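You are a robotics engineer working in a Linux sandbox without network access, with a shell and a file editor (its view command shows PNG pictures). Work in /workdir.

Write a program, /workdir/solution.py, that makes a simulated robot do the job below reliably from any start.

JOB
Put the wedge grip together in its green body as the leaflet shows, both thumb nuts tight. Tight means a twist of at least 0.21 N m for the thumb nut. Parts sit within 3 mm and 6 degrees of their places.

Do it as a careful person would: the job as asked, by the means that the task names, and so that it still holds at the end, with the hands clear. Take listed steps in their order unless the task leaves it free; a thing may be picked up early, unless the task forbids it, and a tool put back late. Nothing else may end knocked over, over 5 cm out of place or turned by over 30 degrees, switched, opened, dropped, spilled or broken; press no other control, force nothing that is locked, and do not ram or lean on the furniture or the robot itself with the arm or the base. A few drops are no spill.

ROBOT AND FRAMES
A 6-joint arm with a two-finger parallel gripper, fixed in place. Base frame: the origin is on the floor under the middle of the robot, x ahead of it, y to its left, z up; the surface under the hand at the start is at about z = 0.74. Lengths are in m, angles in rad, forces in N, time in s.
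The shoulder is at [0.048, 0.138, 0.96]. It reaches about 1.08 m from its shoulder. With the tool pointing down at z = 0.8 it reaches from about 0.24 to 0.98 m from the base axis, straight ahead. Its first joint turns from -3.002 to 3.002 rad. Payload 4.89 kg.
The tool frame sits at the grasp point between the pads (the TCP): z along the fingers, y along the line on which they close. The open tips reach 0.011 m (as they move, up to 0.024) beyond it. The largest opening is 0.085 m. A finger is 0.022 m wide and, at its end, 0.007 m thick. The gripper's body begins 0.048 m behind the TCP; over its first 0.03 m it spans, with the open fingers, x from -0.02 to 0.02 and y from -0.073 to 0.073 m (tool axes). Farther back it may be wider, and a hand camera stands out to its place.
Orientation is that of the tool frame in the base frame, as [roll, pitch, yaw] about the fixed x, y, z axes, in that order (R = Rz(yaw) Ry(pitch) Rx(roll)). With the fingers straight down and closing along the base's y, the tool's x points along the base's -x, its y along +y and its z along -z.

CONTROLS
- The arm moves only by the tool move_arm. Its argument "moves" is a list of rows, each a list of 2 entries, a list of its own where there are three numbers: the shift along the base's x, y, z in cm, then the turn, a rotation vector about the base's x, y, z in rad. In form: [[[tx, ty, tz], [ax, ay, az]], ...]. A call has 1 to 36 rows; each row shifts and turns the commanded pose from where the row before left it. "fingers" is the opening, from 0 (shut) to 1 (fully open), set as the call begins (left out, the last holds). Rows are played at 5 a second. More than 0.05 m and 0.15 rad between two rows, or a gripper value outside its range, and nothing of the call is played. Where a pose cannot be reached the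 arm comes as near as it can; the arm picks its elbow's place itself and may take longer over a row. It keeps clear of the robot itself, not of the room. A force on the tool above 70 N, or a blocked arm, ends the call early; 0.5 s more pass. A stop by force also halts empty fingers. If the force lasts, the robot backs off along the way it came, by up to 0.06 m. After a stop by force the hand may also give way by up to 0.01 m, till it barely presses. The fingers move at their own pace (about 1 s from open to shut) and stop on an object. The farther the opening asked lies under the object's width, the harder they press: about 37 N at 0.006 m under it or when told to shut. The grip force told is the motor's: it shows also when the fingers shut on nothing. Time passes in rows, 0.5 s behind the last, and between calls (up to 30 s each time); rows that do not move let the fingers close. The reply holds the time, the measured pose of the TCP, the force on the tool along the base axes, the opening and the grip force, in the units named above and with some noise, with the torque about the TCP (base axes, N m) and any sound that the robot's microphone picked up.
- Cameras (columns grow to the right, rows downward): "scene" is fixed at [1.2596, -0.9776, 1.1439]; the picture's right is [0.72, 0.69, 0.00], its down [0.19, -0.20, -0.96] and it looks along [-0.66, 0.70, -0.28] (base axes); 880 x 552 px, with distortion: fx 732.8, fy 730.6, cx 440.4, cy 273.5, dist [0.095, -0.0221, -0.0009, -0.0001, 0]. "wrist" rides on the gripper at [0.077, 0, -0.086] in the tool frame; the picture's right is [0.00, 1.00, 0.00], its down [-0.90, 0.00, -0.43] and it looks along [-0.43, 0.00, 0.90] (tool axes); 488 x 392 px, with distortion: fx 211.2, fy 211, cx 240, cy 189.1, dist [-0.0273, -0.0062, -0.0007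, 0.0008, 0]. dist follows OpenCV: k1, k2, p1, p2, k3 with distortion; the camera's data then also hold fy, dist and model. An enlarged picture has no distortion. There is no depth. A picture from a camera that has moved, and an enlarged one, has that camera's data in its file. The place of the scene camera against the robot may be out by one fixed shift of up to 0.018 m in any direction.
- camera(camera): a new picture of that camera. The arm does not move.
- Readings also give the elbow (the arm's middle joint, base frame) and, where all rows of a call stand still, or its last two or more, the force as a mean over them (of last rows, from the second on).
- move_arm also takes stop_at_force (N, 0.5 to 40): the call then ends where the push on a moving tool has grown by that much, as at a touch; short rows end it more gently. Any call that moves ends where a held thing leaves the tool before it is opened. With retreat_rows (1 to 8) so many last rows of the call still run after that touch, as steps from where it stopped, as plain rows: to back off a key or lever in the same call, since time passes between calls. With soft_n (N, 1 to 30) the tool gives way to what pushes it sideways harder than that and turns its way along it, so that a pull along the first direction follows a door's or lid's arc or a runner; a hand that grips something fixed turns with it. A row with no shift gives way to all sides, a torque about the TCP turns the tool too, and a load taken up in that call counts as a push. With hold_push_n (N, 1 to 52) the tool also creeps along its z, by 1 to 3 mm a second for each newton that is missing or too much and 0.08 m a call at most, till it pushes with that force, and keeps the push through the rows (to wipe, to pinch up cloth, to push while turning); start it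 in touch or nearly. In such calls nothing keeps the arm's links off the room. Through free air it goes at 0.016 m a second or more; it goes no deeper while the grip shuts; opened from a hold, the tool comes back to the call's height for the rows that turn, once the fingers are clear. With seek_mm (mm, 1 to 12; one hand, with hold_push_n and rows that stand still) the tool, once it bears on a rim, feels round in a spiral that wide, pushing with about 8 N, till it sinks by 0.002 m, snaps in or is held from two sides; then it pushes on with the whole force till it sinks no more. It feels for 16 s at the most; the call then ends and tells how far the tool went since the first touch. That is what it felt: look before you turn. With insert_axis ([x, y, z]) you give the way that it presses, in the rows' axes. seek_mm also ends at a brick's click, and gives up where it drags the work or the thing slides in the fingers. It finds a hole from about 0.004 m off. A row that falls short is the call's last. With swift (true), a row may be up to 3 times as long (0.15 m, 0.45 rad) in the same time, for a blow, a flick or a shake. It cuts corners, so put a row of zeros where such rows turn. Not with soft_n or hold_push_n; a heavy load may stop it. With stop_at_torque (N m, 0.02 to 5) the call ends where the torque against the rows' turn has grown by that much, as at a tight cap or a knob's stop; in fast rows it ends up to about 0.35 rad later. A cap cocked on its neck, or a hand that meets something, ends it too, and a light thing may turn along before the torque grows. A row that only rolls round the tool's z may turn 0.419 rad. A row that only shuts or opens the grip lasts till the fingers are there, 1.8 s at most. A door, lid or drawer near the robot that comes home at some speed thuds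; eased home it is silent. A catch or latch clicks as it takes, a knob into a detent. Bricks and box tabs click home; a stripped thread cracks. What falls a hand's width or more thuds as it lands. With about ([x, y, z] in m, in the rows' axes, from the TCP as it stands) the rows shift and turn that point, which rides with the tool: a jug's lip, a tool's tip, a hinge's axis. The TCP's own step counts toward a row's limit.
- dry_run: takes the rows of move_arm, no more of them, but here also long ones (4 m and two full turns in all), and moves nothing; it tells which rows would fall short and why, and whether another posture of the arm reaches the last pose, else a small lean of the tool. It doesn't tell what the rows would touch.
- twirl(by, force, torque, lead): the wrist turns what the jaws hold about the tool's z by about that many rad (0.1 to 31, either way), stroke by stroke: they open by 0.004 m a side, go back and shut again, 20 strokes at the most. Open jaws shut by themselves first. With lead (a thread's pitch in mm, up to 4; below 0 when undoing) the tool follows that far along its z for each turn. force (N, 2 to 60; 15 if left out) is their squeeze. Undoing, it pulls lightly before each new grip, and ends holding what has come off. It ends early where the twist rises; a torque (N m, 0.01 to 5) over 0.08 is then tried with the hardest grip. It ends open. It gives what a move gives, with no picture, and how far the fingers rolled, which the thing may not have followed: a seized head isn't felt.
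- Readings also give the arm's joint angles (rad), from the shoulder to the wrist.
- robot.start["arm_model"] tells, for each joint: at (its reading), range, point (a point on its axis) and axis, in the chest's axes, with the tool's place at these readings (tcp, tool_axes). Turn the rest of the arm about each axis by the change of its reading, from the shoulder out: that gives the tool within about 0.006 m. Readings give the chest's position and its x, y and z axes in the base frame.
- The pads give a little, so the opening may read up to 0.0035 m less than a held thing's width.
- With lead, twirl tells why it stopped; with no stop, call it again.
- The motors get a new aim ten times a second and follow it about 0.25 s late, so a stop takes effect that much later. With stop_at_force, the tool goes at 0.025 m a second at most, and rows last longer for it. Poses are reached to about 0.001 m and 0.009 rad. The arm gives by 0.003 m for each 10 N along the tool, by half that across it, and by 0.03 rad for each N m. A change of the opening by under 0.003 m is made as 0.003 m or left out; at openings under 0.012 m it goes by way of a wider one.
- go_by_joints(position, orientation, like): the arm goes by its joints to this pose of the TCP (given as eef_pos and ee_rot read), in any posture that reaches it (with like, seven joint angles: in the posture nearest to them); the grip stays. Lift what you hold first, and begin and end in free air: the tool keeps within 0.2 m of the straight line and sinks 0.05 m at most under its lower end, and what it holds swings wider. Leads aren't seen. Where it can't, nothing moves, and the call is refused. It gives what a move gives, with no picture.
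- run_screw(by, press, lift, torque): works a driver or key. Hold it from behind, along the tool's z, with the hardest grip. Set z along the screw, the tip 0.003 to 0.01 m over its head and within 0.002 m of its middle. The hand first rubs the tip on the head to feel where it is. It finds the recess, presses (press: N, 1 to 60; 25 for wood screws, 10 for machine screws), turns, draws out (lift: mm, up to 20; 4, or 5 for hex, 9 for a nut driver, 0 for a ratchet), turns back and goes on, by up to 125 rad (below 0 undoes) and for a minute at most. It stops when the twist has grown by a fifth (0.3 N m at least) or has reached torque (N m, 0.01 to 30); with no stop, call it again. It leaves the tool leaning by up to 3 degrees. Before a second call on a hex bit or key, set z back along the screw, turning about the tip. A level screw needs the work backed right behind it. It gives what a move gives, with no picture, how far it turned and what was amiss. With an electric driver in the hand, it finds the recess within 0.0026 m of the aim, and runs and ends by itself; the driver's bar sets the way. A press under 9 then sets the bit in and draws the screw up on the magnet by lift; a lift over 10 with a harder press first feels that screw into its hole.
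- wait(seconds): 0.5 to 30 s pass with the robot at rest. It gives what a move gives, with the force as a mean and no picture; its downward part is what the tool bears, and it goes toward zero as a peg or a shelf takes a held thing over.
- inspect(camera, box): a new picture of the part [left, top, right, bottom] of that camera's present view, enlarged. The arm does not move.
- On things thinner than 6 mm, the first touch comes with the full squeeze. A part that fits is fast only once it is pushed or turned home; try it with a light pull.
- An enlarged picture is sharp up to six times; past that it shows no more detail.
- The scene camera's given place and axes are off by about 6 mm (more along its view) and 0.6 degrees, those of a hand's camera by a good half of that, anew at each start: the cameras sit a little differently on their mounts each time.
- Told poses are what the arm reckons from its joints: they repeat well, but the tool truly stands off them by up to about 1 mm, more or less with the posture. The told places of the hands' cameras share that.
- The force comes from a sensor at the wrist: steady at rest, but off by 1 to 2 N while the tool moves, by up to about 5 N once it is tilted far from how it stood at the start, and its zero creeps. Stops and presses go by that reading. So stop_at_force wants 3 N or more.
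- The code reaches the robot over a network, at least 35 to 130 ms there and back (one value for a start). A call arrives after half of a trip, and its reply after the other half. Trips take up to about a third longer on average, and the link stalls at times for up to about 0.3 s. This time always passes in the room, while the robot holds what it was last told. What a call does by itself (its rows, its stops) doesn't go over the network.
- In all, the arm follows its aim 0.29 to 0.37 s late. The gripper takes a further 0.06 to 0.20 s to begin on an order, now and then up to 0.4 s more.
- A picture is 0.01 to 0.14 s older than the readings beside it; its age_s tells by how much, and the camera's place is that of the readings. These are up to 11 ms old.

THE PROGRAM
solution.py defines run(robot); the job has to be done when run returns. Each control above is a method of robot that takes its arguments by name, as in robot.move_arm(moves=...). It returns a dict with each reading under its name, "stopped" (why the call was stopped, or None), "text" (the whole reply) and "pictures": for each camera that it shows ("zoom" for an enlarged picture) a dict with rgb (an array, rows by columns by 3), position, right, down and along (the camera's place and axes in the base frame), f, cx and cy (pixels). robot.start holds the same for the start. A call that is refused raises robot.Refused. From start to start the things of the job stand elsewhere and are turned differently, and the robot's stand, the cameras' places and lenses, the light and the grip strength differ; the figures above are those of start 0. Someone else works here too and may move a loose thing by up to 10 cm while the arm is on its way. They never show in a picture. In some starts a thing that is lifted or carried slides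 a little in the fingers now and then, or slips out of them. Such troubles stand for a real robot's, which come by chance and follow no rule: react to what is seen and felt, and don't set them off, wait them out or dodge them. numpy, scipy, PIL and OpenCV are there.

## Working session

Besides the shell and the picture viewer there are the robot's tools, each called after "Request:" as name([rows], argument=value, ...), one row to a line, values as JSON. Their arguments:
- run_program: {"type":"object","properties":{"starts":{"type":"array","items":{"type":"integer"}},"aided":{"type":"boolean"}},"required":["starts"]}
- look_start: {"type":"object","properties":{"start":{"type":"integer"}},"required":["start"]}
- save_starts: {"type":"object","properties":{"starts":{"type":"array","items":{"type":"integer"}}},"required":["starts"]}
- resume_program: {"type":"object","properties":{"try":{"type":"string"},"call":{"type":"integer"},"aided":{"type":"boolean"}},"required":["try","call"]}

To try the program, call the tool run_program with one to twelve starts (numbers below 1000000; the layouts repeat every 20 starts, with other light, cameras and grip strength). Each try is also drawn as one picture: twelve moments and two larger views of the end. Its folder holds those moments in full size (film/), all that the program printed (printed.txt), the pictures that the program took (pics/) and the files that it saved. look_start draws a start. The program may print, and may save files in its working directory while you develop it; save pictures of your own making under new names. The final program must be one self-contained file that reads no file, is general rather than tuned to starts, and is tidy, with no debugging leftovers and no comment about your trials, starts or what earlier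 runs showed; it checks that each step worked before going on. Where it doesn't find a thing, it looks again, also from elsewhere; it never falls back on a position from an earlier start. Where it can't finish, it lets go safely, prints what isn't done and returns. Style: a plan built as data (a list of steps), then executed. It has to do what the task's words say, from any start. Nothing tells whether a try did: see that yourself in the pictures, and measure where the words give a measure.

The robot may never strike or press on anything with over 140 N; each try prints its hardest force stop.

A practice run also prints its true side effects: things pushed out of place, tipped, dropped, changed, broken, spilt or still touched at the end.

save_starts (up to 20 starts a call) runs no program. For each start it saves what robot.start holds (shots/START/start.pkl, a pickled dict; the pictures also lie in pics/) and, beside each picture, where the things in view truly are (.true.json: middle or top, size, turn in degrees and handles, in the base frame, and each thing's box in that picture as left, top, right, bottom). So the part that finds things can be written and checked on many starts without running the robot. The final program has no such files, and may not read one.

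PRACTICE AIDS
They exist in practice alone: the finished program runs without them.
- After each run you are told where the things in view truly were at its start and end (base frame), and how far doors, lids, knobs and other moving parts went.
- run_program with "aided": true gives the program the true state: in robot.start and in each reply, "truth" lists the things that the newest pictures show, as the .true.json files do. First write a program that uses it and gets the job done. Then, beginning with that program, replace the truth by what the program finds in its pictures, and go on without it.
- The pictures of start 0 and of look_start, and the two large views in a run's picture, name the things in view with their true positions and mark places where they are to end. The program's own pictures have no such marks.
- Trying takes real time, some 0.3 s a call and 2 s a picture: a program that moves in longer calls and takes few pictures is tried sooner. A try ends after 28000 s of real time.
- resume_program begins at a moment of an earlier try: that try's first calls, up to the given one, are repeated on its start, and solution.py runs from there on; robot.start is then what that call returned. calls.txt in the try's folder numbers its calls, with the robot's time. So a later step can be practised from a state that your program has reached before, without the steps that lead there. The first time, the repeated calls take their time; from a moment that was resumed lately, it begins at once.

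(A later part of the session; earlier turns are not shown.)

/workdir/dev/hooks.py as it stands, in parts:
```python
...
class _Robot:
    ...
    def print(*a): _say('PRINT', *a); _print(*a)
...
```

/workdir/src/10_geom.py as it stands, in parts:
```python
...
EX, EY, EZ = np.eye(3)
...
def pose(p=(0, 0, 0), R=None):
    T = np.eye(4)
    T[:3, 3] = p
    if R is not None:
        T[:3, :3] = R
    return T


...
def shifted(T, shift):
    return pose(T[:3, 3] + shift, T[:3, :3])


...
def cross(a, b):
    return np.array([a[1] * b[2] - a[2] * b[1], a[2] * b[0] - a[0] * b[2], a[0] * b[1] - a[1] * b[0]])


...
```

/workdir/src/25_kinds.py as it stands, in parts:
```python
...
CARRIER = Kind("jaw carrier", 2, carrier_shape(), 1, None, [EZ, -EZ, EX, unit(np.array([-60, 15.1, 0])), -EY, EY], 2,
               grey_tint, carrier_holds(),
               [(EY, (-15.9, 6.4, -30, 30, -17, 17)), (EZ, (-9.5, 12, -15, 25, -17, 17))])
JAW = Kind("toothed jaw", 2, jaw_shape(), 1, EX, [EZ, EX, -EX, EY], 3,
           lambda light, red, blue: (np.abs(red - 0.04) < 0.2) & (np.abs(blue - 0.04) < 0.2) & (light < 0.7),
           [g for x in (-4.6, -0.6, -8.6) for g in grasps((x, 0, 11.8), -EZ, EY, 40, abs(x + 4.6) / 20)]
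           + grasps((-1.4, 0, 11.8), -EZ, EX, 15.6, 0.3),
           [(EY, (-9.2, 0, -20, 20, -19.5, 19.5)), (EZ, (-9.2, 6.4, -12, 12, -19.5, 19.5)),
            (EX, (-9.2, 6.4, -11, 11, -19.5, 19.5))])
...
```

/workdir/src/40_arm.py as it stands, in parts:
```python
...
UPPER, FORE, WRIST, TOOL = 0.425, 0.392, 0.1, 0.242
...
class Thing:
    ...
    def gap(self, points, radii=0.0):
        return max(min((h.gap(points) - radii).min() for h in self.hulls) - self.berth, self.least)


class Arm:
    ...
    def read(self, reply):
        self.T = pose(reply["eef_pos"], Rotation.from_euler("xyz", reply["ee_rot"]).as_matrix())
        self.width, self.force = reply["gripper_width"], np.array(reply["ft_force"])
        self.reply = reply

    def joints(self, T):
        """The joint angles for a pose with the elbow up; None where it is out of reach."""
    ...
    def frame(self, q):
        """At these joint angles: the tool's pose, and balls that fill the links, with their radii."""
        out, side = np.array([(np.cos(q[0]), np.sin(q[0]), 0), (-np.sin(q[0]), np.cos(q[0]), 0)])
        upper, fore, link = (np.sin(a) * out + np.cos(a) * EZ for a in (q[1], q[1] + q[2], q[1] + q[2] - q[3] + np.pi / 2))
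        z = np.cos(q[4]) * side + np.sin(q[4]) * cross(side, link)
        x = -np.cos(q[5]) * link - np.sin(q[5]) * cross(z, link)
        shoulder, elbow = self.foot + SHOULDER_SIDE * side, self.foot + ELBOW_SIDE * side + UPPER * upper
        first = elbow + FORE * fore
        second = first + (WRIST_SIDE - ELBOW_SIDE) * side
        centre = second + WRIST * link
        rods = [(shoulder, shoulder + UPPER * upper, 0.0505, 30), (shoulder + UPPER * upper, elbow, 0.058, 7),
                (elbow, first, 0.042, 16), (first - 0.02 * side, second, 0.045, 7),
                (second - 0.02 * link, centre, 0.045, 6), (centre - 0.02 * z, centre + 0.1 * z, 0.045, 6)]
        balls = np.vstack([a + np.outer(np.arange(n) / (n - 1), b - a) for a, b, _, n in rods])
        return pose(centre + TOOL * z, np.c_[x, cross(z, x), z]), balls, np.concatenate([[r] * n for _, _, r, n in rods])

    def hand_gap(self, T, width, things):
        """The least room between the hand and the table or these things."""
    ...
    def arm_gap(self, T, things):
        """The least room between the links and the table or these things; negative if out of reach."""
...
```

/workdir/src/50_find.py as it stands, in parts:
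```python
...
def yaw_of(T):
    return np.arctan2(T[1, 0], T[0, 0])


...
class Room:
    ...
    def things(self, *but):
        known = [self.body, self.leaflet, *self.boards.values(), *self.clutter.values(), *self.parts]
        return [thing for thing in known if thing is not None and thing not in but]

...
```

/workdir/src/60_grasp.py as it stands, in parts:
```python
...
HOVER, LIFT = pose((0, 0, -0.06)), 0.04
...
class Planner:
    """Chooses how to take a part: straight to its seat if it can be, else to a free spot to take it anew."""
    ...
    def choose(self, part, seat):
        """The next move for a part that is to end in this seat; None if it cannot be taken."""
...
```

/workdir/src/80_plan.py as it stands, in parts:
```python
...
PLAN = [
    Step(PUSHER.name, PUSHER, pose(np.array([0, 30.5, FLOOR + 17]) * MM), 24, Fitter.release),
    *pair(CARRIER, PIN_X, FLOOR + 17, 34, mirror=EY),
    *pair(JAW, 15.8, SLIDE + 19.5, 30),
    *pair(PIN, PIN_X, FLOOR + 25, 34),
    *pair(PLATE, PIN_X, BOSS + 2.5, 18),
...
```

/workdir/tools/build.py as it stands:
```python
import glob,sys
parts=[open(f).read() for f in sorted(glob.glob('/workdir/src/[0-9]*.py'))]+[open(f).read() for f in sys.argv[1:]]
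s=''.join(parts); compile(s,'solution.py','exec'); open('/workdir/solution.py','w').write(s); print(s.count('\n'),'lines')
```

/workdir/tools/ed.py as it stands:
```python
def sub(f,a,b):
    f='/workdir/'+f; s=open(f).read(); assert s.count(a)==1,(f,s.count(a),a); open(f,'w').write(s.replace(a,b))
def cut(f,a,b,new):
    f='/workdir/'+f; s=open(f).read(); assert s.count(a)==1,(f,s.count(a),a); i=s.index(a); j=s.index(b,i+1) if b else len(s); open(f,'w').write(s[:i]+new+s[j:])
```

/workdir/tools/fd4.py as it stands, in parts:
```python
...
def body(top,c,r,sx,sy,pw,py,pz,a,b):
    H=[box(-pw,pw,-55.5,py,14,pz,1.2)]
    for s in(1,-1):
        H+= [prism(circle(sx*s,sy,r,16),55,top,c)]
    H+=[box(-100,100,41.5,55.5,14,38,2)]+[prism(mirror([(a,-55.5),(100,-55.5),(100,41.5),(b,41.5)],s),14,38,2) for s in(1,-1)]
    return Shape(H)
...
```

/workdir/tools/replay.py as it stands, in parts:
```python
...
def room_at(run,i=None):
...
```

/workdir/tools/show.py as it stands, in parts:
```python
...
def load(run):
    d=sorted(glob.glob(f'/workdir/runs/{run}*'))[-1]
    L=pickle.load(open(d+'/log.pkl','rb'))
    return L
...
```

```bash
cd /workdir && export OMP_NUM_THREADS=1 && cat > /tmp/e.py <<'EOF'
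exec(open('/workdir/tools/ed.py').read())
sub('src/40_arm.py', "(shoulder + UPPER * upper, elbow, 0.058, 7),", "(shoulder + 0.41 * upper + 0.014 * side, elbow, 0.076, 7),")
EOF
python /tmp/e.py; python tools/build.py dev/hooks.py
cat > /tmp/t5.py <<'EOF'
exec(open('/workdir/tools/replay.py').read())
L,room,i=room_at('015_start11',75); arm=room.arm; pl=Planner(arm,room)
part=max((p for p in room.parts if p.kind is JAW),key=lambda p:p.middle[0])
th=room.things(part); res=[]
for g in JAW.pinch_grasps:
    T=part.T@g.pose
    if T[2,2]>-0.2: continue
    q=arm.joints(T)
    if q is None: continue
    hg=arm.hand_gap(T,g.width,th)
    if hg>0.0003: res.append((round(arm.arm_gap(T,th),4),round(g.cost,2),round(g.width,3),round(hg,4),q.round(2).tolist(),(T[:3,3]*1000).round().tolist(),T[:3,2].round(2).tolist()))
for r in sorted(res,reverse=True)[:16:2]: print(r)
print([r for r in sorted(res,reverse=True) if r[2]<.0395][:1])
print(pl.choose(part,room.body.T@PLAN[4].seat))
EOF
python /tmp/t5.py | sed 's/np.float64//g'
```

```text
1852 lines
((-0.009), (2.32), (0.04), (0.0032), [0.02, 1.29, 0.78, 2.59, 0.95, 2.35], [992.0, 291.0, 767.0], [0.39, 0.59, -0.71])
((-0.0112), (1.61), (0.04), (0.0018), [0.02, 1.3, 0.77, 2.59, 0.95, 2.35], [993.0, 292.0, 766.0], [0.39, 0.59, -0.71])
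((-0.0121), (1.63), (0.04), (0.0053), [0.02, 1.3, 0.76, 2.58, 0.95, 2.35], [995.0, 295.0, 769.0], [0.39, 0.59, -0.71])
((-0.0134), (1.27), (0.04), (0.0004), [0.02, 1.3, 0.76, 2.59, 0.95, 2.35], [994.0, 293.0, 764.0], [0.39, 0.59, -0.71])
((-0.0143), (1.27), (0.04), (0.0039), [0.02, 1.31, 0.75, 2.58, 0.95, 2.35], [996.0, 296.0, 768.0], [0.39, 0.59, -0.71])
((-0.0154), (1.66), (0.04), (0.0075), [0.03, 1.31, 0.73, 2.56, 0.96, 2.36], [997.0, 299.0, 771.0], [0.39, 0.59, -0.71])
((-0.0165), (1.05), (0.04), (0.0025), [0.03, 1.31, 0.74, 2.57, 0.95, 2.35], [996.0, 297.0, 767.0], [0.39, 0.59, -0.71])
((-0.0176), (1.24), (0.04), (0.006), [0.03, 1.31, 0.72, 2.56, 0.96, 2.36], [998.0, 300.0, 770.0], [0.39, 0.59, -0.71])
[((-0.076), (1.25), (0.039), (0.0036), [0.34, 1.49, 0.34, 2.38, 2.17, 0.75], [996.0, 324.0, 771.0], [0.59, -0.39, -0.71])]
None
```

```bash
cd /workdir && export OMP_NUM_THREADS=1 && cat > /tmp/t6.py <<'EOF'
exec(open('/workdir/tools/replay.py').read())
L,room,i=room_at('015_start11',75); arm=room.arm; pl=Planner(arm,room)
part=max((p for p in room.parts if p.kind is JAW),key=lambda p:p.middle[0])
th=room.things(part)
for head in range(-10,100,10):
    row=[]
    for tilt in range(25,80,5):
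        h,t=np.radians([head,tilt]); z=np.array([np.sin(t)*np.cos(h),np.sin(t)*np.sin(h),-np.cos(t)]); y=np.array([-np.sin(h),np.cos(h),0])
        T=pose(np.r_[part.middle[:2],0.753]-0.02*z,np.c_[np.cross(y,z),y,z])
        row.append(round(arm.arm_gap(T,th)*1000))
    print(head,row)
EOF
python /tmp/t6.py
```

```text
-10 [-51, -31, -23, -21, -24, -31, -43, -59, -76, -78, -79]
0 [-35, -18, -10, -8, -11, -18, -28, -43, -60, -76, -80]
10 [-26, -10, -3, -1, -6, -16, -26, -33, -50, -69, -80]
20 [-23, -7, 0, -4, -12, -21, -28, -43, -46, -66, -80]
30 [-25, -9, -1, -4, -11, -16, -20, -31, -48, -68, -80]
40 [-33, -15, -6, -4, -6, -12, -23, -37, -56, -78, -78]
50 [-48, -27, -17, -13, -15, -22, -33, -48, -67, -77, -75]
60 [-1000, -50, -36, -30, -30, -36, -46, -62, -78, -64, -68]
70 [-1000, -1000, -73, -60, -56, -59, -67, -78, -68, -50, -1000]
80 [-1000, -1000, -1000, -1000, -1000, -1000, -1000, -1000, -1000, -1000, -1000]
90 [-1000, -1000, -1000, -1000, -1000, -1000, -1000, -1000, -1000, -1000, -1000]
```

Request:
run_program(starts=[15,16,17,19], aided=true)

```text
start 15: the program ran to its end; ended at 120 s after 62 calls; force stops 0; side effects: none; picture: runs/018_start15/film.png
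truly, at the start (base frame, m): pusher block middle [0.916, 0.009, 0.757], turned 85.0 degrees; jaw carrier middle [0.924, 0.126, 0.765], turned -48.0 degrees; toothed jaw middle [0.924, 0.262, 0.767], turned 166.0 degrees; jaw carrier middle [1.0, 0.205, 0.765], turned -108.0 degrees; toothed jaw middle [0.78, -0.036, 0.759], turned -4.0 degrees; guide pin middle [0.478, 0.415, 0.773], turned 129.0 degrees; keeper plate middle [0.605, 0.531, 0.76], turned -51.0 degrees; guide pin middle [0.44, 0.461, 0.773], turned 129.0 degrees; keeper plate middle [0.548, 0.484, 0.76], turned 129.0 degrees; thumb nut middle [0.487, 0.588, 0.758], turned -137.0 degrees; thumb nut middle [0.457, 0.552, 0.758], turned 129.0 degrees; wedge grip leaflet middle [0.511, 0.171, 0.873], turned 134.0 degrees
truly, at the end (base frame, m): pusher block middle [0.685, 0.332, 0.773], turned 135.0 degrees; jaw carrier middle [0.924, 0.126, 0.765], turned -48.0 degrees; toothed jaw middle [0.924, 0.262, 0.767], turned 166.0 degrees; jaw carrier middle [1.0, 0.205, 0.765], turned -108.0 degrees; toothed jaw middle [0.78, -0.036, 0.759], turned -4.0 degrees; guide pin middle [0.478, 0.415, 0.773], turned 129.0 degrees; keeper plate middle [0.605, 0.531, 0.76], turned -51.0 degrees; guide pin middle [0.44, 0.461, 0.773], turned 129.0 degrees; keeper plate middle [0.548, 0.484, 0.76], turned 129.0 degrees; thumb nut middle [0.487, 0.588, 0.758], turned -137.0 degrees; thumb nut middle [0.457, 0.552, 0.758], turned 129.0 degrees; grip body middle [0.707, 0.353, 0.774], turned 135.0 degrees; wedge grip leaflet middle [0.511, 0.171, 0.873], turned 134.0 degrees; pin board middle [0.51, 0.518, 0.754], turned 129.0 degrees; jaw board middle [0.894, 0.177, 0.744], turned 132.0 degrees
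right jaw carrier: there is no room to take the jaw carrier
right jaw carrier: there is no room to take the jaw carrier
right jaw carrier: there is no room to take the jaw carrier
right jaw carrier: there is no room to take the jaw carrier
right jaw carrier: there is no room to take the jaw carrier
right jaw carrier: there is no room to take the jaw carrier
right jaw carrier: there is no room to take the jaw carrier
right jaw carrier: there is no room to take the jaw carrier
right jaw carrier: there is no room to take the jaw carrier
right jaw carrier: there is no room to take the jaw carrier
right jaw carrier: there is no room to take the jaw carrier
right jaw carrier: there is no room to take the jaw carrier
right jaw carrier: there is no room to take the jaw carrier
right jaw carrier: there is no room to take the jaw carrier
right jaw carrier: there is no room to take the jaw carrier
right jaw carrier: there is no room to take the jaw carrier
not done: right jaw carrier, left jaw carrier, right toothed jaw, left toothed jaw, right guide pin, left guide pin, right keeper plate, left keeper plate, right thumb nut, left thumb nut

start 16: the program ran to its end; ended at 945 s after 356 calls; force stops 0; side effects: none; picture: runs/018_start16/film.png
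truly, at the start (base frame, m): pusher block middle [0.688, 0.199, 0.757], turned 127.0 degrees; jaw carrier middle [0.927, 0.113, 0.765], turned -41.0 degrees; toothed jaw middle [1.002, 0.027, 0.759], turned -72.0 degrees; jaw carrier middle [1.03, 0.156, 0.763], turned -139.0 degrees; toothed jaw middle [0.895, 0.027, 0.767], turned -126.0 degrees; guide pin middle [0.517, 0.439, 0.773], turned 135.0 degrees; keeper plate middle [0.632, 0.568, 0.76], turned -45.0 degrees; guide pin middle [0.475, 0.482, 0.773], turned 135.0 degrees; keeper plate middle [0.58, 0.515, 0.76], turned 135.0 degrees; thumb nut middle [0.541, 0.65, 0.758], turned 171.0 degrees; thumb nut middle [0.492, 0.608, 0.758], turned -23.0 degrees; blue t-shirt middle [0.322, 0.652, 0.79], its own corners (two of the hem, then the upper outer ends) [[0.36, 0.555, 0.746], [0.351, 0.589, 0.745], [0.418, 0.612, 0.774], [0.408, 0.604, 0.748]], the middle of its top edge [0.297, 0.707, 0.825], 12% lying open; laundry tub middle [0.323, 0.66, 0.78], turned 135.0 degrees
truly, at the end (base frame, m): pusher block middle [0.686, 0.332, 0.773], turned 135.0 degrees; jaw carrier middle [0.739, 0.336, 0.773], turned -45.0 degrees; toothed jaw middle [0.725, 0.35, 0.779], turned -45.0 degrees; jaw carrier middle [0.69, 0.385, 0.773], turned 135.0 degrees; toothed jaw middle [0.704, 0.371, 0.779], turned 135.0 degrees; guide pin middle [0.692, 0.383, 0.781], turned 56.0 degrees; keeper plate middle [0.756, 0.319, 0.793], turned -45.0 degrees; guide pin middle [0.737, 0.338, 0.781], turned 47.0 degrees; keeper plate middle [0.672, 0.402, 0.793], turned 135.0 degrees; thumb nut middle [0.659, 0.416, 0.806], turned 154.0 degrees; thumb nut middle [0.769, 0.305, 0.806], turned -142.0 degrees; grip body middle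 [0.707, 0.353, 0.774], turned 135.0 degrees; jaw board middle [0.891, 0.159, 0.744], turned 139.0 degrees; wedge grip leaflet middle [0.516, 0.163, 0.873], turned 136.0 degrees; pin board middle [0.539, 0.545, 0.754], turned 135.0 degrees
the wedge grip is together

start 17: the program ran to its end; ended at 511 s after 288 calls; force stops 0; side effects: none; picture: runs/018_start17/film.png
truly, at the start (base frame, m): pusher block middle [0.704, 0.113, 0.763], turned -174.0 degrees; jaw carrier middle [0.808, 0.191, 0.765], turned -36.0 degrees; toothed jaw middle [0.85, 0.116, 0.748], turned 92.0 degrees; jaw carrier middle [0.856, 0.249, 0.765], turned 60.0 degrees; toothed jaw middle [0.641, 0.241, 0.765], turned -121.0 degrees; guide pin middle [0.357, 0.491, 0.773], turned 135.0 degrees; keeper plate middle [0.472, 0.62, 0.76], turned -45.0 degrees; guide pin middle [0.315, 0.534, 0.773], turned 135.0 degrees; keeper plate middle [0.419, 0.568, 0.76], turned 135.0 degrees; thumb nut middle [0.385, 0.689, 0.758], turned 135.0 degrees; thumb nut middle [0.322, 0.626, 0.758], turned 135.0 degrees; wedge grip leaflet middle [0.39, 0.24, 0.873], turned 135.0 degrees; grip body middle [0.565, 0.424, 0.774], turned 135.0 degrees; jaw board middle [0.768, 0.234, 0.744], turned 144.0 degrees
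truly, at the end (base frame, m): pusher block middle [0.544, 0.403, 0.773], turned 135.0 degrees; jaw carrier middle [0.598, 0.407, 0.773], turned -45.0 degrees; toothed jaw middle [0.584, 0.421, 0.779], turned -45.0 degrees; jaw carrier middle [0.548, 0.456, 0.773], turned 135.0 degrees; toothed jaw middle [0.563, 0.441, 0.779], turned 135.0 degrees; guide pin middle [0.55, 0.454, 0.781], turned 45.0 degrees; keeper plate middle [0.531, 0.474, 0.793], turned 135.0 degrees; guide pin middle [0.596, 0.408, 0.781], turned 41.0 degrees; keeper plate middle [0.419, 0.568, 0.76], turned 135.0 degrees; thumb nut middle [0.385, 0.689, 0.758], turned 135.0 degrees; thumb nut middle [0.322, 0.626, 0.758], turned 135.0 degrees; grip body middle [0.565, 0.424, 0.774], turned 135.0 degrees; pin board middle [0.378, 0.598, 0.754], turned 135.0 degrees; wedge grip leaflet middle [0.389, 0.238, 0.873], turned 134.0 degrees; jaw board middle [0.768, 0.234, 0.744], turned 144.0 degrees
left keeper plate: there is no room to take the keeper plate
left keeper plate: there is no room to take the keeper plate
left keeper plate: there is no room to take the keeper plate
left keeper plate: there is no room to take the keeper plate
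left keeper plate: there is no room to take the keeper plate
left keeper plate: there is no room to take the keeper plate
left keeper plate: there is no room to take the keeper plate
left keeper plate: there is no room to take the keeper plate
left keeper plate: there is no room to take the keeper plate
left keeper plate: there is no room to take the keeper plate
left keeper plate: there is no room to take the keeper plate
left keeper plate: there is no room to take the keeper plate
left keeper plate: there is no room to take the keeper plate
left keeper plate: there is no room to take the keeper plate
left keeper plate: there is no room to take the keeper plate
left keeper plate: there is no room to take the keeper plate
not done: left keeper plate, right thumb nut, left thumb nut

start 19: the program ran to its end; ended at 205 s after 101 calls; force stops 0; side effects: none; picture: runs/018_start19/film.png
truly, at the start (base frame, m): pusher block middle [0.387, -0.499, 0.757], turned 121.0 degrees; jaw carrier middle [0.597, -0.485, 0.765], turned -111.0 degrees; toothed jaw middle [0.467, -0.245, 0.759], turned 165.0 degrees; jaw carrier middle [0.748, -0.536, 0.762], turned -144.0 degrees; toothed jaw middle [0.711, -0.459, 0.767], turned 144.0 degrees; guide pin middle [0.507, 0.052, 0.773], turned 87.0 degrees; keeper plate middle [0.68, 0.052, 0.76], turned -93.0 degrees; guide pin middle [0.511, 0.112, 0.773], turned 87.0 degrees; keeper plate middle [0.606, 0.056, 0.76], turned 87.0 degrees; thumb nut middle [0.644, 0.16, 0.758], turned -172.0 degrees; thumb nut middle [0.584, 0.168, 0.758], turned 87.0 degrees; blue t-shirt middle [0.539, 0.334, 0.79], its own corners (two of the hem, then the upper outer ends) [[0.497, 0.238, 0.746], [0.515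, 0.268, 0.745], [0.579, 0.237, 0.774], [0.565, 0.239, 0.748]], the middle of its top edge [0.56, 0.39, 0.825], 12% lying open; pin board middle [0.601, 0.107, 0.754], turned 87.0 degrees; laundry tub middle [0.545, 0.338, 0.78], turned 90.0 degrees; grip body middle [0.599, -0.15, 0.774], turned 90.0 degrees
truly, at the end (base frame, m): pusher block middle [0.569, -0.15, 0.773], turned 90.0 degrees; jaw carrier middle [0.597, -0.485, 0.765], turned -111.0 degrees; toothed jaw middle [0.467, -0.245, 0.759], turned 165.0 degrees; jaw carrier middle [0.748, -0.536, 0.762], turned -144.0 degrees; toothed jaw middle [0.711, -0.459, 0.767], turned 144.0 degrees; guide pin middle [0.507, 0.052, 0.773], turned 87.0 degrees; keeper plate middle [0.68, 0.052, 0.76], turned -93.0 degrees; guide pin middle [0.511, 0.112, 0.773], turned 87.0 degrees; keeper plate middle [0.606, 0.056, 0.76], turned 87.0 degrees; thumb nut middle [0.644, 0.16, 0.758], turned -172.0 degrees; thumb nut middle [0.584, 0.168, 0.758], turned 87.0 degrees; grip body middle [0.599, -0.15, 0.774], turned 90.0 degrees; wedge grip leaflet middle [0.337, -0.192, 0.873], turned 90.0 degrees; pin board middle [0.601, 0.107, 0.754], turned 87.0 degrees; jaw board middle [0.628, -0.435, 0.744], turned 69.0 degrees
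pusher block: the arm was stopped on its way (stopped in row 8: the held thing left the tool; the commanded pose is now the measured one)
right jaw carrier: there is no room to take the jaw carrier
right jaw carrier: there is no room to take the jaw carrier
right jaw carrier: there is no room to take the jaw carrier
right jaw carrier: there is no room to take the jaw carrier
right jaw carrier: there is no room to take the jaw carrier
right jaw carrier: there is no room to take the jaw carrier
right jaw carrier: there is no room to take the jaw carrier
right jaw carrier: there is no room to take the jaw carrier
right jaw carrier: there is no room to take the jaw carrier
right jaw carrier: there is no room to take the jaw carrier
right jaw carrier: there is no room to take the jaw carrier
right jaw carrier: there is no room to take the jaw carrier
right jaw carrier: there is no room to take the jaw carrier
right jaw carrier: there is no room to take the jaw carrier
right jaw carrier: there is no room to take the jaw carrier
right jaw carrier: there is no room to take the jaw carrier
not done: right jaw carrier, left jaw carrier, right toothed jaw, left toothed jaw, right guide pin, left guide pin, right keeper plate, left keeper plate, right thumb nut, left thumb nut
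```

```bash
cd /workdir && export OMP_NUM_THREADS=1; for s in 15 19 17; do echo == $s; grep -E "survey|search|^      [a-z]|SEAT" runs/018_start$s/trace.txt | grep -v "nut\|pin \[" | sed -e 's/, /,/g' | cut -c1-170 | tail -n 14; done; cat > /tmp/t7.py <<'EOF'
exec(open('/workdir/tools/replay.py').read())
for run,k in (('018_start15',1),('018_start19',1),('018_start17',8)):
    n=len(load(run)); L,room,i=room_at(run,n-1); arm=room.arm; pl=Planner(arm,room); step=PLAN[k]
    seat=room.body.T@step.seat
    for part in [p for p in room.parts if p.kind is step.kind and p.seat is None]:
        print(run,part.middle.round(3),part.T[2,:3].round(2))
        th=room.things(part)
        for g in part.kind.holds:
            for nm,T in (('pick',part.T),('seat',seat)):
                out=[]
                for S in part.kind.same:
                    t=T@pose(R=S)@g.pose
                    if t[2,2]<-.3: out.append((round(arm.arm_gap(t,th),4),round(arm.arm_gap(t@HOVER,th),4),[(t_.kind.name if hasattr(t_,'kind') else 'x',round(arm.hand_gap(t,g.width+.005,[t_]),4)) for t_ in th if arm.hand_gap(t,g.width+.005,[t_])<.001]))
                if out: print('   ',nm,out)
EOF
python /tmp/t7.py | sed 's/np.float64//g' | cut -c1-200
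```

```text
== 15
  survey [51.1s #37] pics 26 body [706.4,353.6,739.8][0.0,-0.0,135.1] leaf [511.6,171.8,739.8][0.0,0.0,134.3] boards [-1,1] clutter ['tub','washing','cloth'] scene True
      keeper plate [547.8,484.4,759.3] up [0.0,0.0,1.0]
      keeper plate [604.8,531.1,759.7] up [0.0,-0.0,1.0]
      pusher block [916.2,9.4,756.7] up [-0.0,-0.0,1.0]
      toothed jaw [779.3,-35.9,759.3] up [-0.0,-0.0,1.0]
      toothed jaw [923.4,261.9,767.3] up [-0.0,-0.0,1.0]
      jaw carrier [999.4,205.1,765.2] up [0.0,0.0,1.0]
      jaw carrier [924.1,126.8,765.0] up [0.0,0.0,-1.0]
  SEAT pusher block off [-0.4,-0.4,-0.1] deg 0.3 views [34,35] err[0.2,-0.1,-0.5] yaw 135.0 tilt 0
== 19
      pusher block [387.3,-498.2,757.2] up [-0.0,0.0,1.0]
      toothed jaw [711.4,-459.1,767.7] up [-0.0,0.0,1.0]
      toothed jaw [467.6,-244.8,759.8] up [-0.0,0.0,1.0]
      jaw carrier [748.0,-535.9,762.2] up [-0.0,-0.15,0.99]
      jaw carrier [596.5,-484.3,765.5] up [0.0,0.0,-1.0]
  search [12.9s #76] pics 39 body [599.4,-150.0,740.3][-0.0,-0.0,89.8] leaf [337.0,-191.0,740.3][-0.0,0.0,89.6] boards [-1,1] clutter ['tub','washing','cloth'] scene True
      keeper plate [605.7,55.7,760.6] up [0.0,-0.0,1.0]
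      keeper plate [679.5,51.2,760.0] up [0.0,0.0,1.0]
      toothed jaw [711.4,-459.1,767.7] up [-0.0,0.0,1.0]
      toothed jaw [467.6,-244.8,759.8] up [-0.0,0.0,1.0]
      jaw carrier [748.0,-535.9,762.2] up [-0.0,-0.15,0.99]
      jaw carrier [596.5,-484.3,765.5] up [0.0,0.0,-1.0]
      pusher block [730.9,-92.2,757.3] up [-0.0,0.0,1.0]
  SEAT pusher block off [0.2,-0.6,-0.2] deg 0.4 views [47,48] err[0.2,0.2,0.0] yaw 90.0 tilt 0
== 17
      keeper plate [491.5,605.1,742.9] up [-0.0,0.0,1.0]
      pusher block [704.6,114.8,764.5] up [0.11,0.11,0.99]
      toothed jaw [851.7,116.0,748.2] up [-1.0,-0.0,0.0]
      toothed jaw [642.3,241.4,764.7] up [0.03,0.29,0.96]
      jaw carrier [809.6,190.8,764.7] up [-0.0,-0.0,-1.0]
      jaw carrier [857.8,248.4,765.3] up [0.0,-0.0,1.0]
  SEAT pusher block off [0.1,-0.5,-0.2] deg 0.3 views [58,59] err[1.0,0.4,0.3] yaw 135.0 tilt 0
  SEAT right jaw carrier off [0.0,0.2,0.1] deg 0.7 views [68,69] err[0.7,0.7,0.6] yaw 135.0 tilt 0
  SEAT left jaw carrier off [-0.4,0.1,0.0] deg 0.5 views [78,79] err[0.4,0.2,0.6] yaw -45.0 tilt 180
  SEAT right toothed jaw off [-0.9,0.4,-0.2] deg 0.4 views [88,89] err[0.9,0.3,0.6] yaw 135.0 tilt 0
  SEAT left toothed jaw off [-0.4,-0.8,0.0] deg 0.2 views [105,106] err[0.9,1.1,1.1] yaw -45.0 tilt 180
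  SEAT right guide pin off [-0.6,0.3,0.1] deg 0.4 views [115,116] err[1.5,1.0,0.7] yaw 45.0 tilt 0
  SEAT left guide pin off [-0.5,-0.1,0.1] deg 0.2 views [125,126] err[0.8,1.2,0.5] yaw 41.0 tilt 0
  SEAT right keeper plate off [0.3,-0.6,-0.1] deg 0.9 views [135,136] err[1.1,0.5,0.8] yaw 135.0 tilt 1
018_start15 [0.999 0.205 0.765] [0. 0. 1.]
    pick [(-1.0, -1.0, [])]
    seat [((0.1016), (0.1376), [])]
    pick [(-1.0, -1.0, [])]
    seat [((0.1016), (0.1376), [])]
018_start15 [0.924 0.127 0.765] [ 0.  0. -1.]
    seat [((0.1016), (0.1376), [])]
    seat [((0.1016), (0.1376), [])]
    pick [((0.0465), (0.0739), [])]
    pick [((0.0465), (0.0739), [])]
018_start19 [ 0.748 -0.536  0.762] [-0.   -0.15  0.99]
    pick [((-0.0464), -1.0, [])]
    seat [((0.1024), (0.1144), [])]
    pick [((-0.0464), -1.0, [])]
    seat [((0.1024), (0.1144), [])]
018_start19 [ 0.596 -0.484  0.765] [ 0.  0. -1.]
    seat [((0.1024), (0.1144), [])]
    seat [((0.1024), (0.1144), [])]
    pick [((0.0252), (0.0322), [])]
    pick [((0.0252), (0.0322), [])]
018_start17 [0.492 0.605 0.743] [-0.  0.  1.]
    pick [(-1.0, -1.0, [('x', (-0.0033))])]
    seat [((0.1104), (0.1467), [('pusher block', (0.0008)), ('jaw carrier', (0.0003))])]
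    pick [((0.1197), (0.1523), [('x', (-0.0033))])]
    seat [((0.1104), (0.1467), [('pusher block', (0.0008)), ('jaw carrier', (0.0003))])]
    pick [(-1.0, -1.0, [('x', (-0.0033))])]
    seat [((0.1111), (0.1473), [('pusher block', (0.0008)), ('jaw carrier', (0.0003))])]
    pick [((0.1197), (0.1538), [('x', (-0.0033))])]
    seat [((0.1111), (0.1473), [('pusher block', (0.0008)), ('jaw carrier', (0.0003))])]
    pick [(-1.0, -1.0, [('x', (-0.0033))])]
    seat [((0.1096), (0.1461), [])]
    pick [((0.1197), (0.1511), [('x', (-0.0033))])]
    seat [((0.1096), (0.1461), [])]
```

```bash
cd /workdir && export OMP_NUM_THREADS=1 && cat > /tmp/t5.py <<'EOF'
exec(open('/workdir/tools/replay.py').read())
for run in ('018_start15','018_start19'):
    L,room,i=room_at(run,len(load(run))-1); arm=room.arm; pl=Planner(arm,room)
    part=max((p for p in room.parts if p.kind is CARRIER),key=lambda p:p.middle[0])
    print(run, np.degrees(yaw_of(part.T)), room.leaflet.T[:3,3])
    th=room.things(part); res=[]
    for g in CARRIER.pinch_grasps:
        T=part.T@g.pose
        if T[2,2]>-0.2: continue
        q=arm.joints(T)
        if q is None: continue
        hg=arm.hand_gap(T,g.width+.005,th)
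        _,b,r=arm.frame(q); gg=np.min([h.gap(b) for h in room.leaflet.hulls],0)-r
        res.append((round(arm.arm_gap(T,th),4),int(gg.argmin()),round(g.cost,2),round(g.width,3),round(hg,4),q.round(2).tolist(),(T[:3,3]*1000).round().tolist(),T[:3,2].round(2).tolist(),round(arm.arm_gap(T@HOVER,th),3),round(arm.arm_gap(shifted(T,LIFT*EZ),th),3)))
    for r in sorted(res,reverse=True)[:12:2]: print(r)
    for head in range(-70,70,10):
        row=[]
        for tilt in range(10,70,10):
            h,t=np.radians([head,tilt]); z=np.array([np.sin(t)*np.cos(h),np.sin(t)*np.sin(h),-np.cos(t)]); y=np.array([-np.sin(h),np.cos(h),0])
            T=pose(part.middle+0.005*EZ-0.02*z,np.c_[np.cross(y,z),y,z])
            row.append(round(arm.arm_gap(T,th)*1000))
        if max(row)>-10: print(head,row)
EOF
python /tmp/t5.py | sed 's/np.float64//g'
```

```text
018_start15 -107.76446674859224 [0.5116 0.1718 0.7398]
((-0.0026), 30, (1.97), (0.06), (0.0132), [-0.12, 1.29, 0.64, 2.12, 0.8, 1.84], [995.0, 191.0, 787.0], [0.22, 0.67, -0.71], (0.044), (0.018))
((-0.003), 30, (1.97), (0.06), (0.0168), [-0.12, 1.29, 0.63, 2.11, 0.8, -1.3], [996.0, 195.0, 791.0], [0.22, 0.67, -0.71], (0.044), (0.017))
((-0.0035), 30, (2.03), (0.06), (0.0185), [-0.11, 1.29, 0.62, 2.11, 0.8, -1.29], [997.0, 198.0, 794.0], [0.22, 0.67, -0.71], (0.043), (0.016))
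((-0.0039), 30, (1.77), (0.06), (0.0104), [-0.12, 1.29, 0.65, 2.13, 0.8, 1.83], [994.0, 189.0, 782.0], [0.22, 0.67, -0.71], (0.043), (0.017))
((-0.0043), 30, (1.39), (0.06), (0.0122), [-0.12, 1.29, 0.64, 2.12, 0.8, 1.84], [995.0, 193.0, 786.0], [0.22, 0.67, -0.71], (0.042), (0.016))
((-0.0047), 30, (1.35), (0.06), (0.0153), [-0.11, 1.29, 0.63, 2.11, 0.8, 1.84], [997.0, 196.0, 789.0], [0.22, 0.67, -0.71], (0.042), (0.016))
-40 [-1000, -31, -7, -6, -22, -56]
-30 [-1000, -8, 13, 10, -4, -32]
-20 [-1000, 6, 19, 9, -6, -26]
-10 [-1000, 16, 18, 3, -14, -33]
0 [-1000, 21, 15, -3, -25, -44]
10 [-1000, 19, 9, -13, -35, -43]
20 [-1000, 17, 5, -20, -44, -23]
30 [-1000, 15, 0, -28, -33, -9]
40 [-1000, 11, -3, -29, -21, -1]
50 [-1000, 4, -2, -17, -9, 2]
60 [-1000, -13, -4, -7, 1, -5]
018_start19 -143.8542842318881 [ 0.337  -0.191   0.7403]
((-0.0223), 12, (2.03), (0.06), (0.0227), [-1.02, 1.19, 0.73, 1.69, 0.8, 1.45], [745.0, -544.0, 791.0], [0.51, 0.5, -0.7], (-0.016), (-0.016))
((-0.0224), 12, (1.97), (0.06), (0.0209), [-1.03, 1.19, 0.73, 1.69, 0.8, 1.45], [742.0, -545.0, 787.0], [0.51, 0.5, -0.7], (-0.016), (-0.016))
((-0.0224), 12, (1.97), (0.06), (0.0174), [-1.03, 1.2, 0.74, 1.69, 0.8, 1.44], [738.0, -547.0, 784.0], [0.51, 0.5, -0.7], (-0.016), (-0.016))
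((-0.0226), 12, (1.46), (0.06), (0.0229), [-1.02, 1.19, 0.73, 1.69, 0.8, 1.46], [746.0, -543.0, 789.0], [0.51, 0.5, -0.7], (-0.016), (-0.016))
((-0.0226), 12, (1.35), (0.06), (0.0195), [-1.03, 1.2, 0.73, 1.69, 0.8, 1.45], [743.0, -544.0, 786.0], [0.51, 0.5, -0.7], (-0.016), (-0.016))
((-0.0227), 12, (1.77), (0.06), (0.0125), [-1.04, 1.2, 0.74, 1.7, 0.8, 1.44], [736.0, -548.0, 779.0], [0.51, 0.5, -0.7], (-0.016), (-0.016))
-70 [-6, 1, 2, -1, -9, -22]
-60 [-4, 2, 4, 1, -7, -18]
-50 [-4, 3, 5, 2, -5, -16]
-40 [-3, 4, 6, 3, -3, -14]
-30 [-3, 4, 6, 4, -3, -13]
-20 [-3, 3, 6, 4, -2, -12]
-10 [-4, 3, 5, 3, -2, -13]
0 [-5, 1, 4, 3, -2, -15]
10 [-7, -1, 2, 1, -2, -10]
20 [-9, -4, -1, -2, -4, -9]
30 [-12, -8, -6, -6, -8, -12]
```

```bash
cd /workdir; ls; wc -l src/*
```

```text
dev
pics
runs
shots
solution.py
src
start0
tools
view
  202 src/10_geom.py
   69 src/20_models.py
  117 src/25_kinds.py
  237 src/30_vision.py
  218 src/40_arm.py
   50 src/45_eyes.py
  432 src/50_find.py
  110 src/60_grasp.py
  276 src/70_job.py
   31 src/80_plan.py
 1742 total
```

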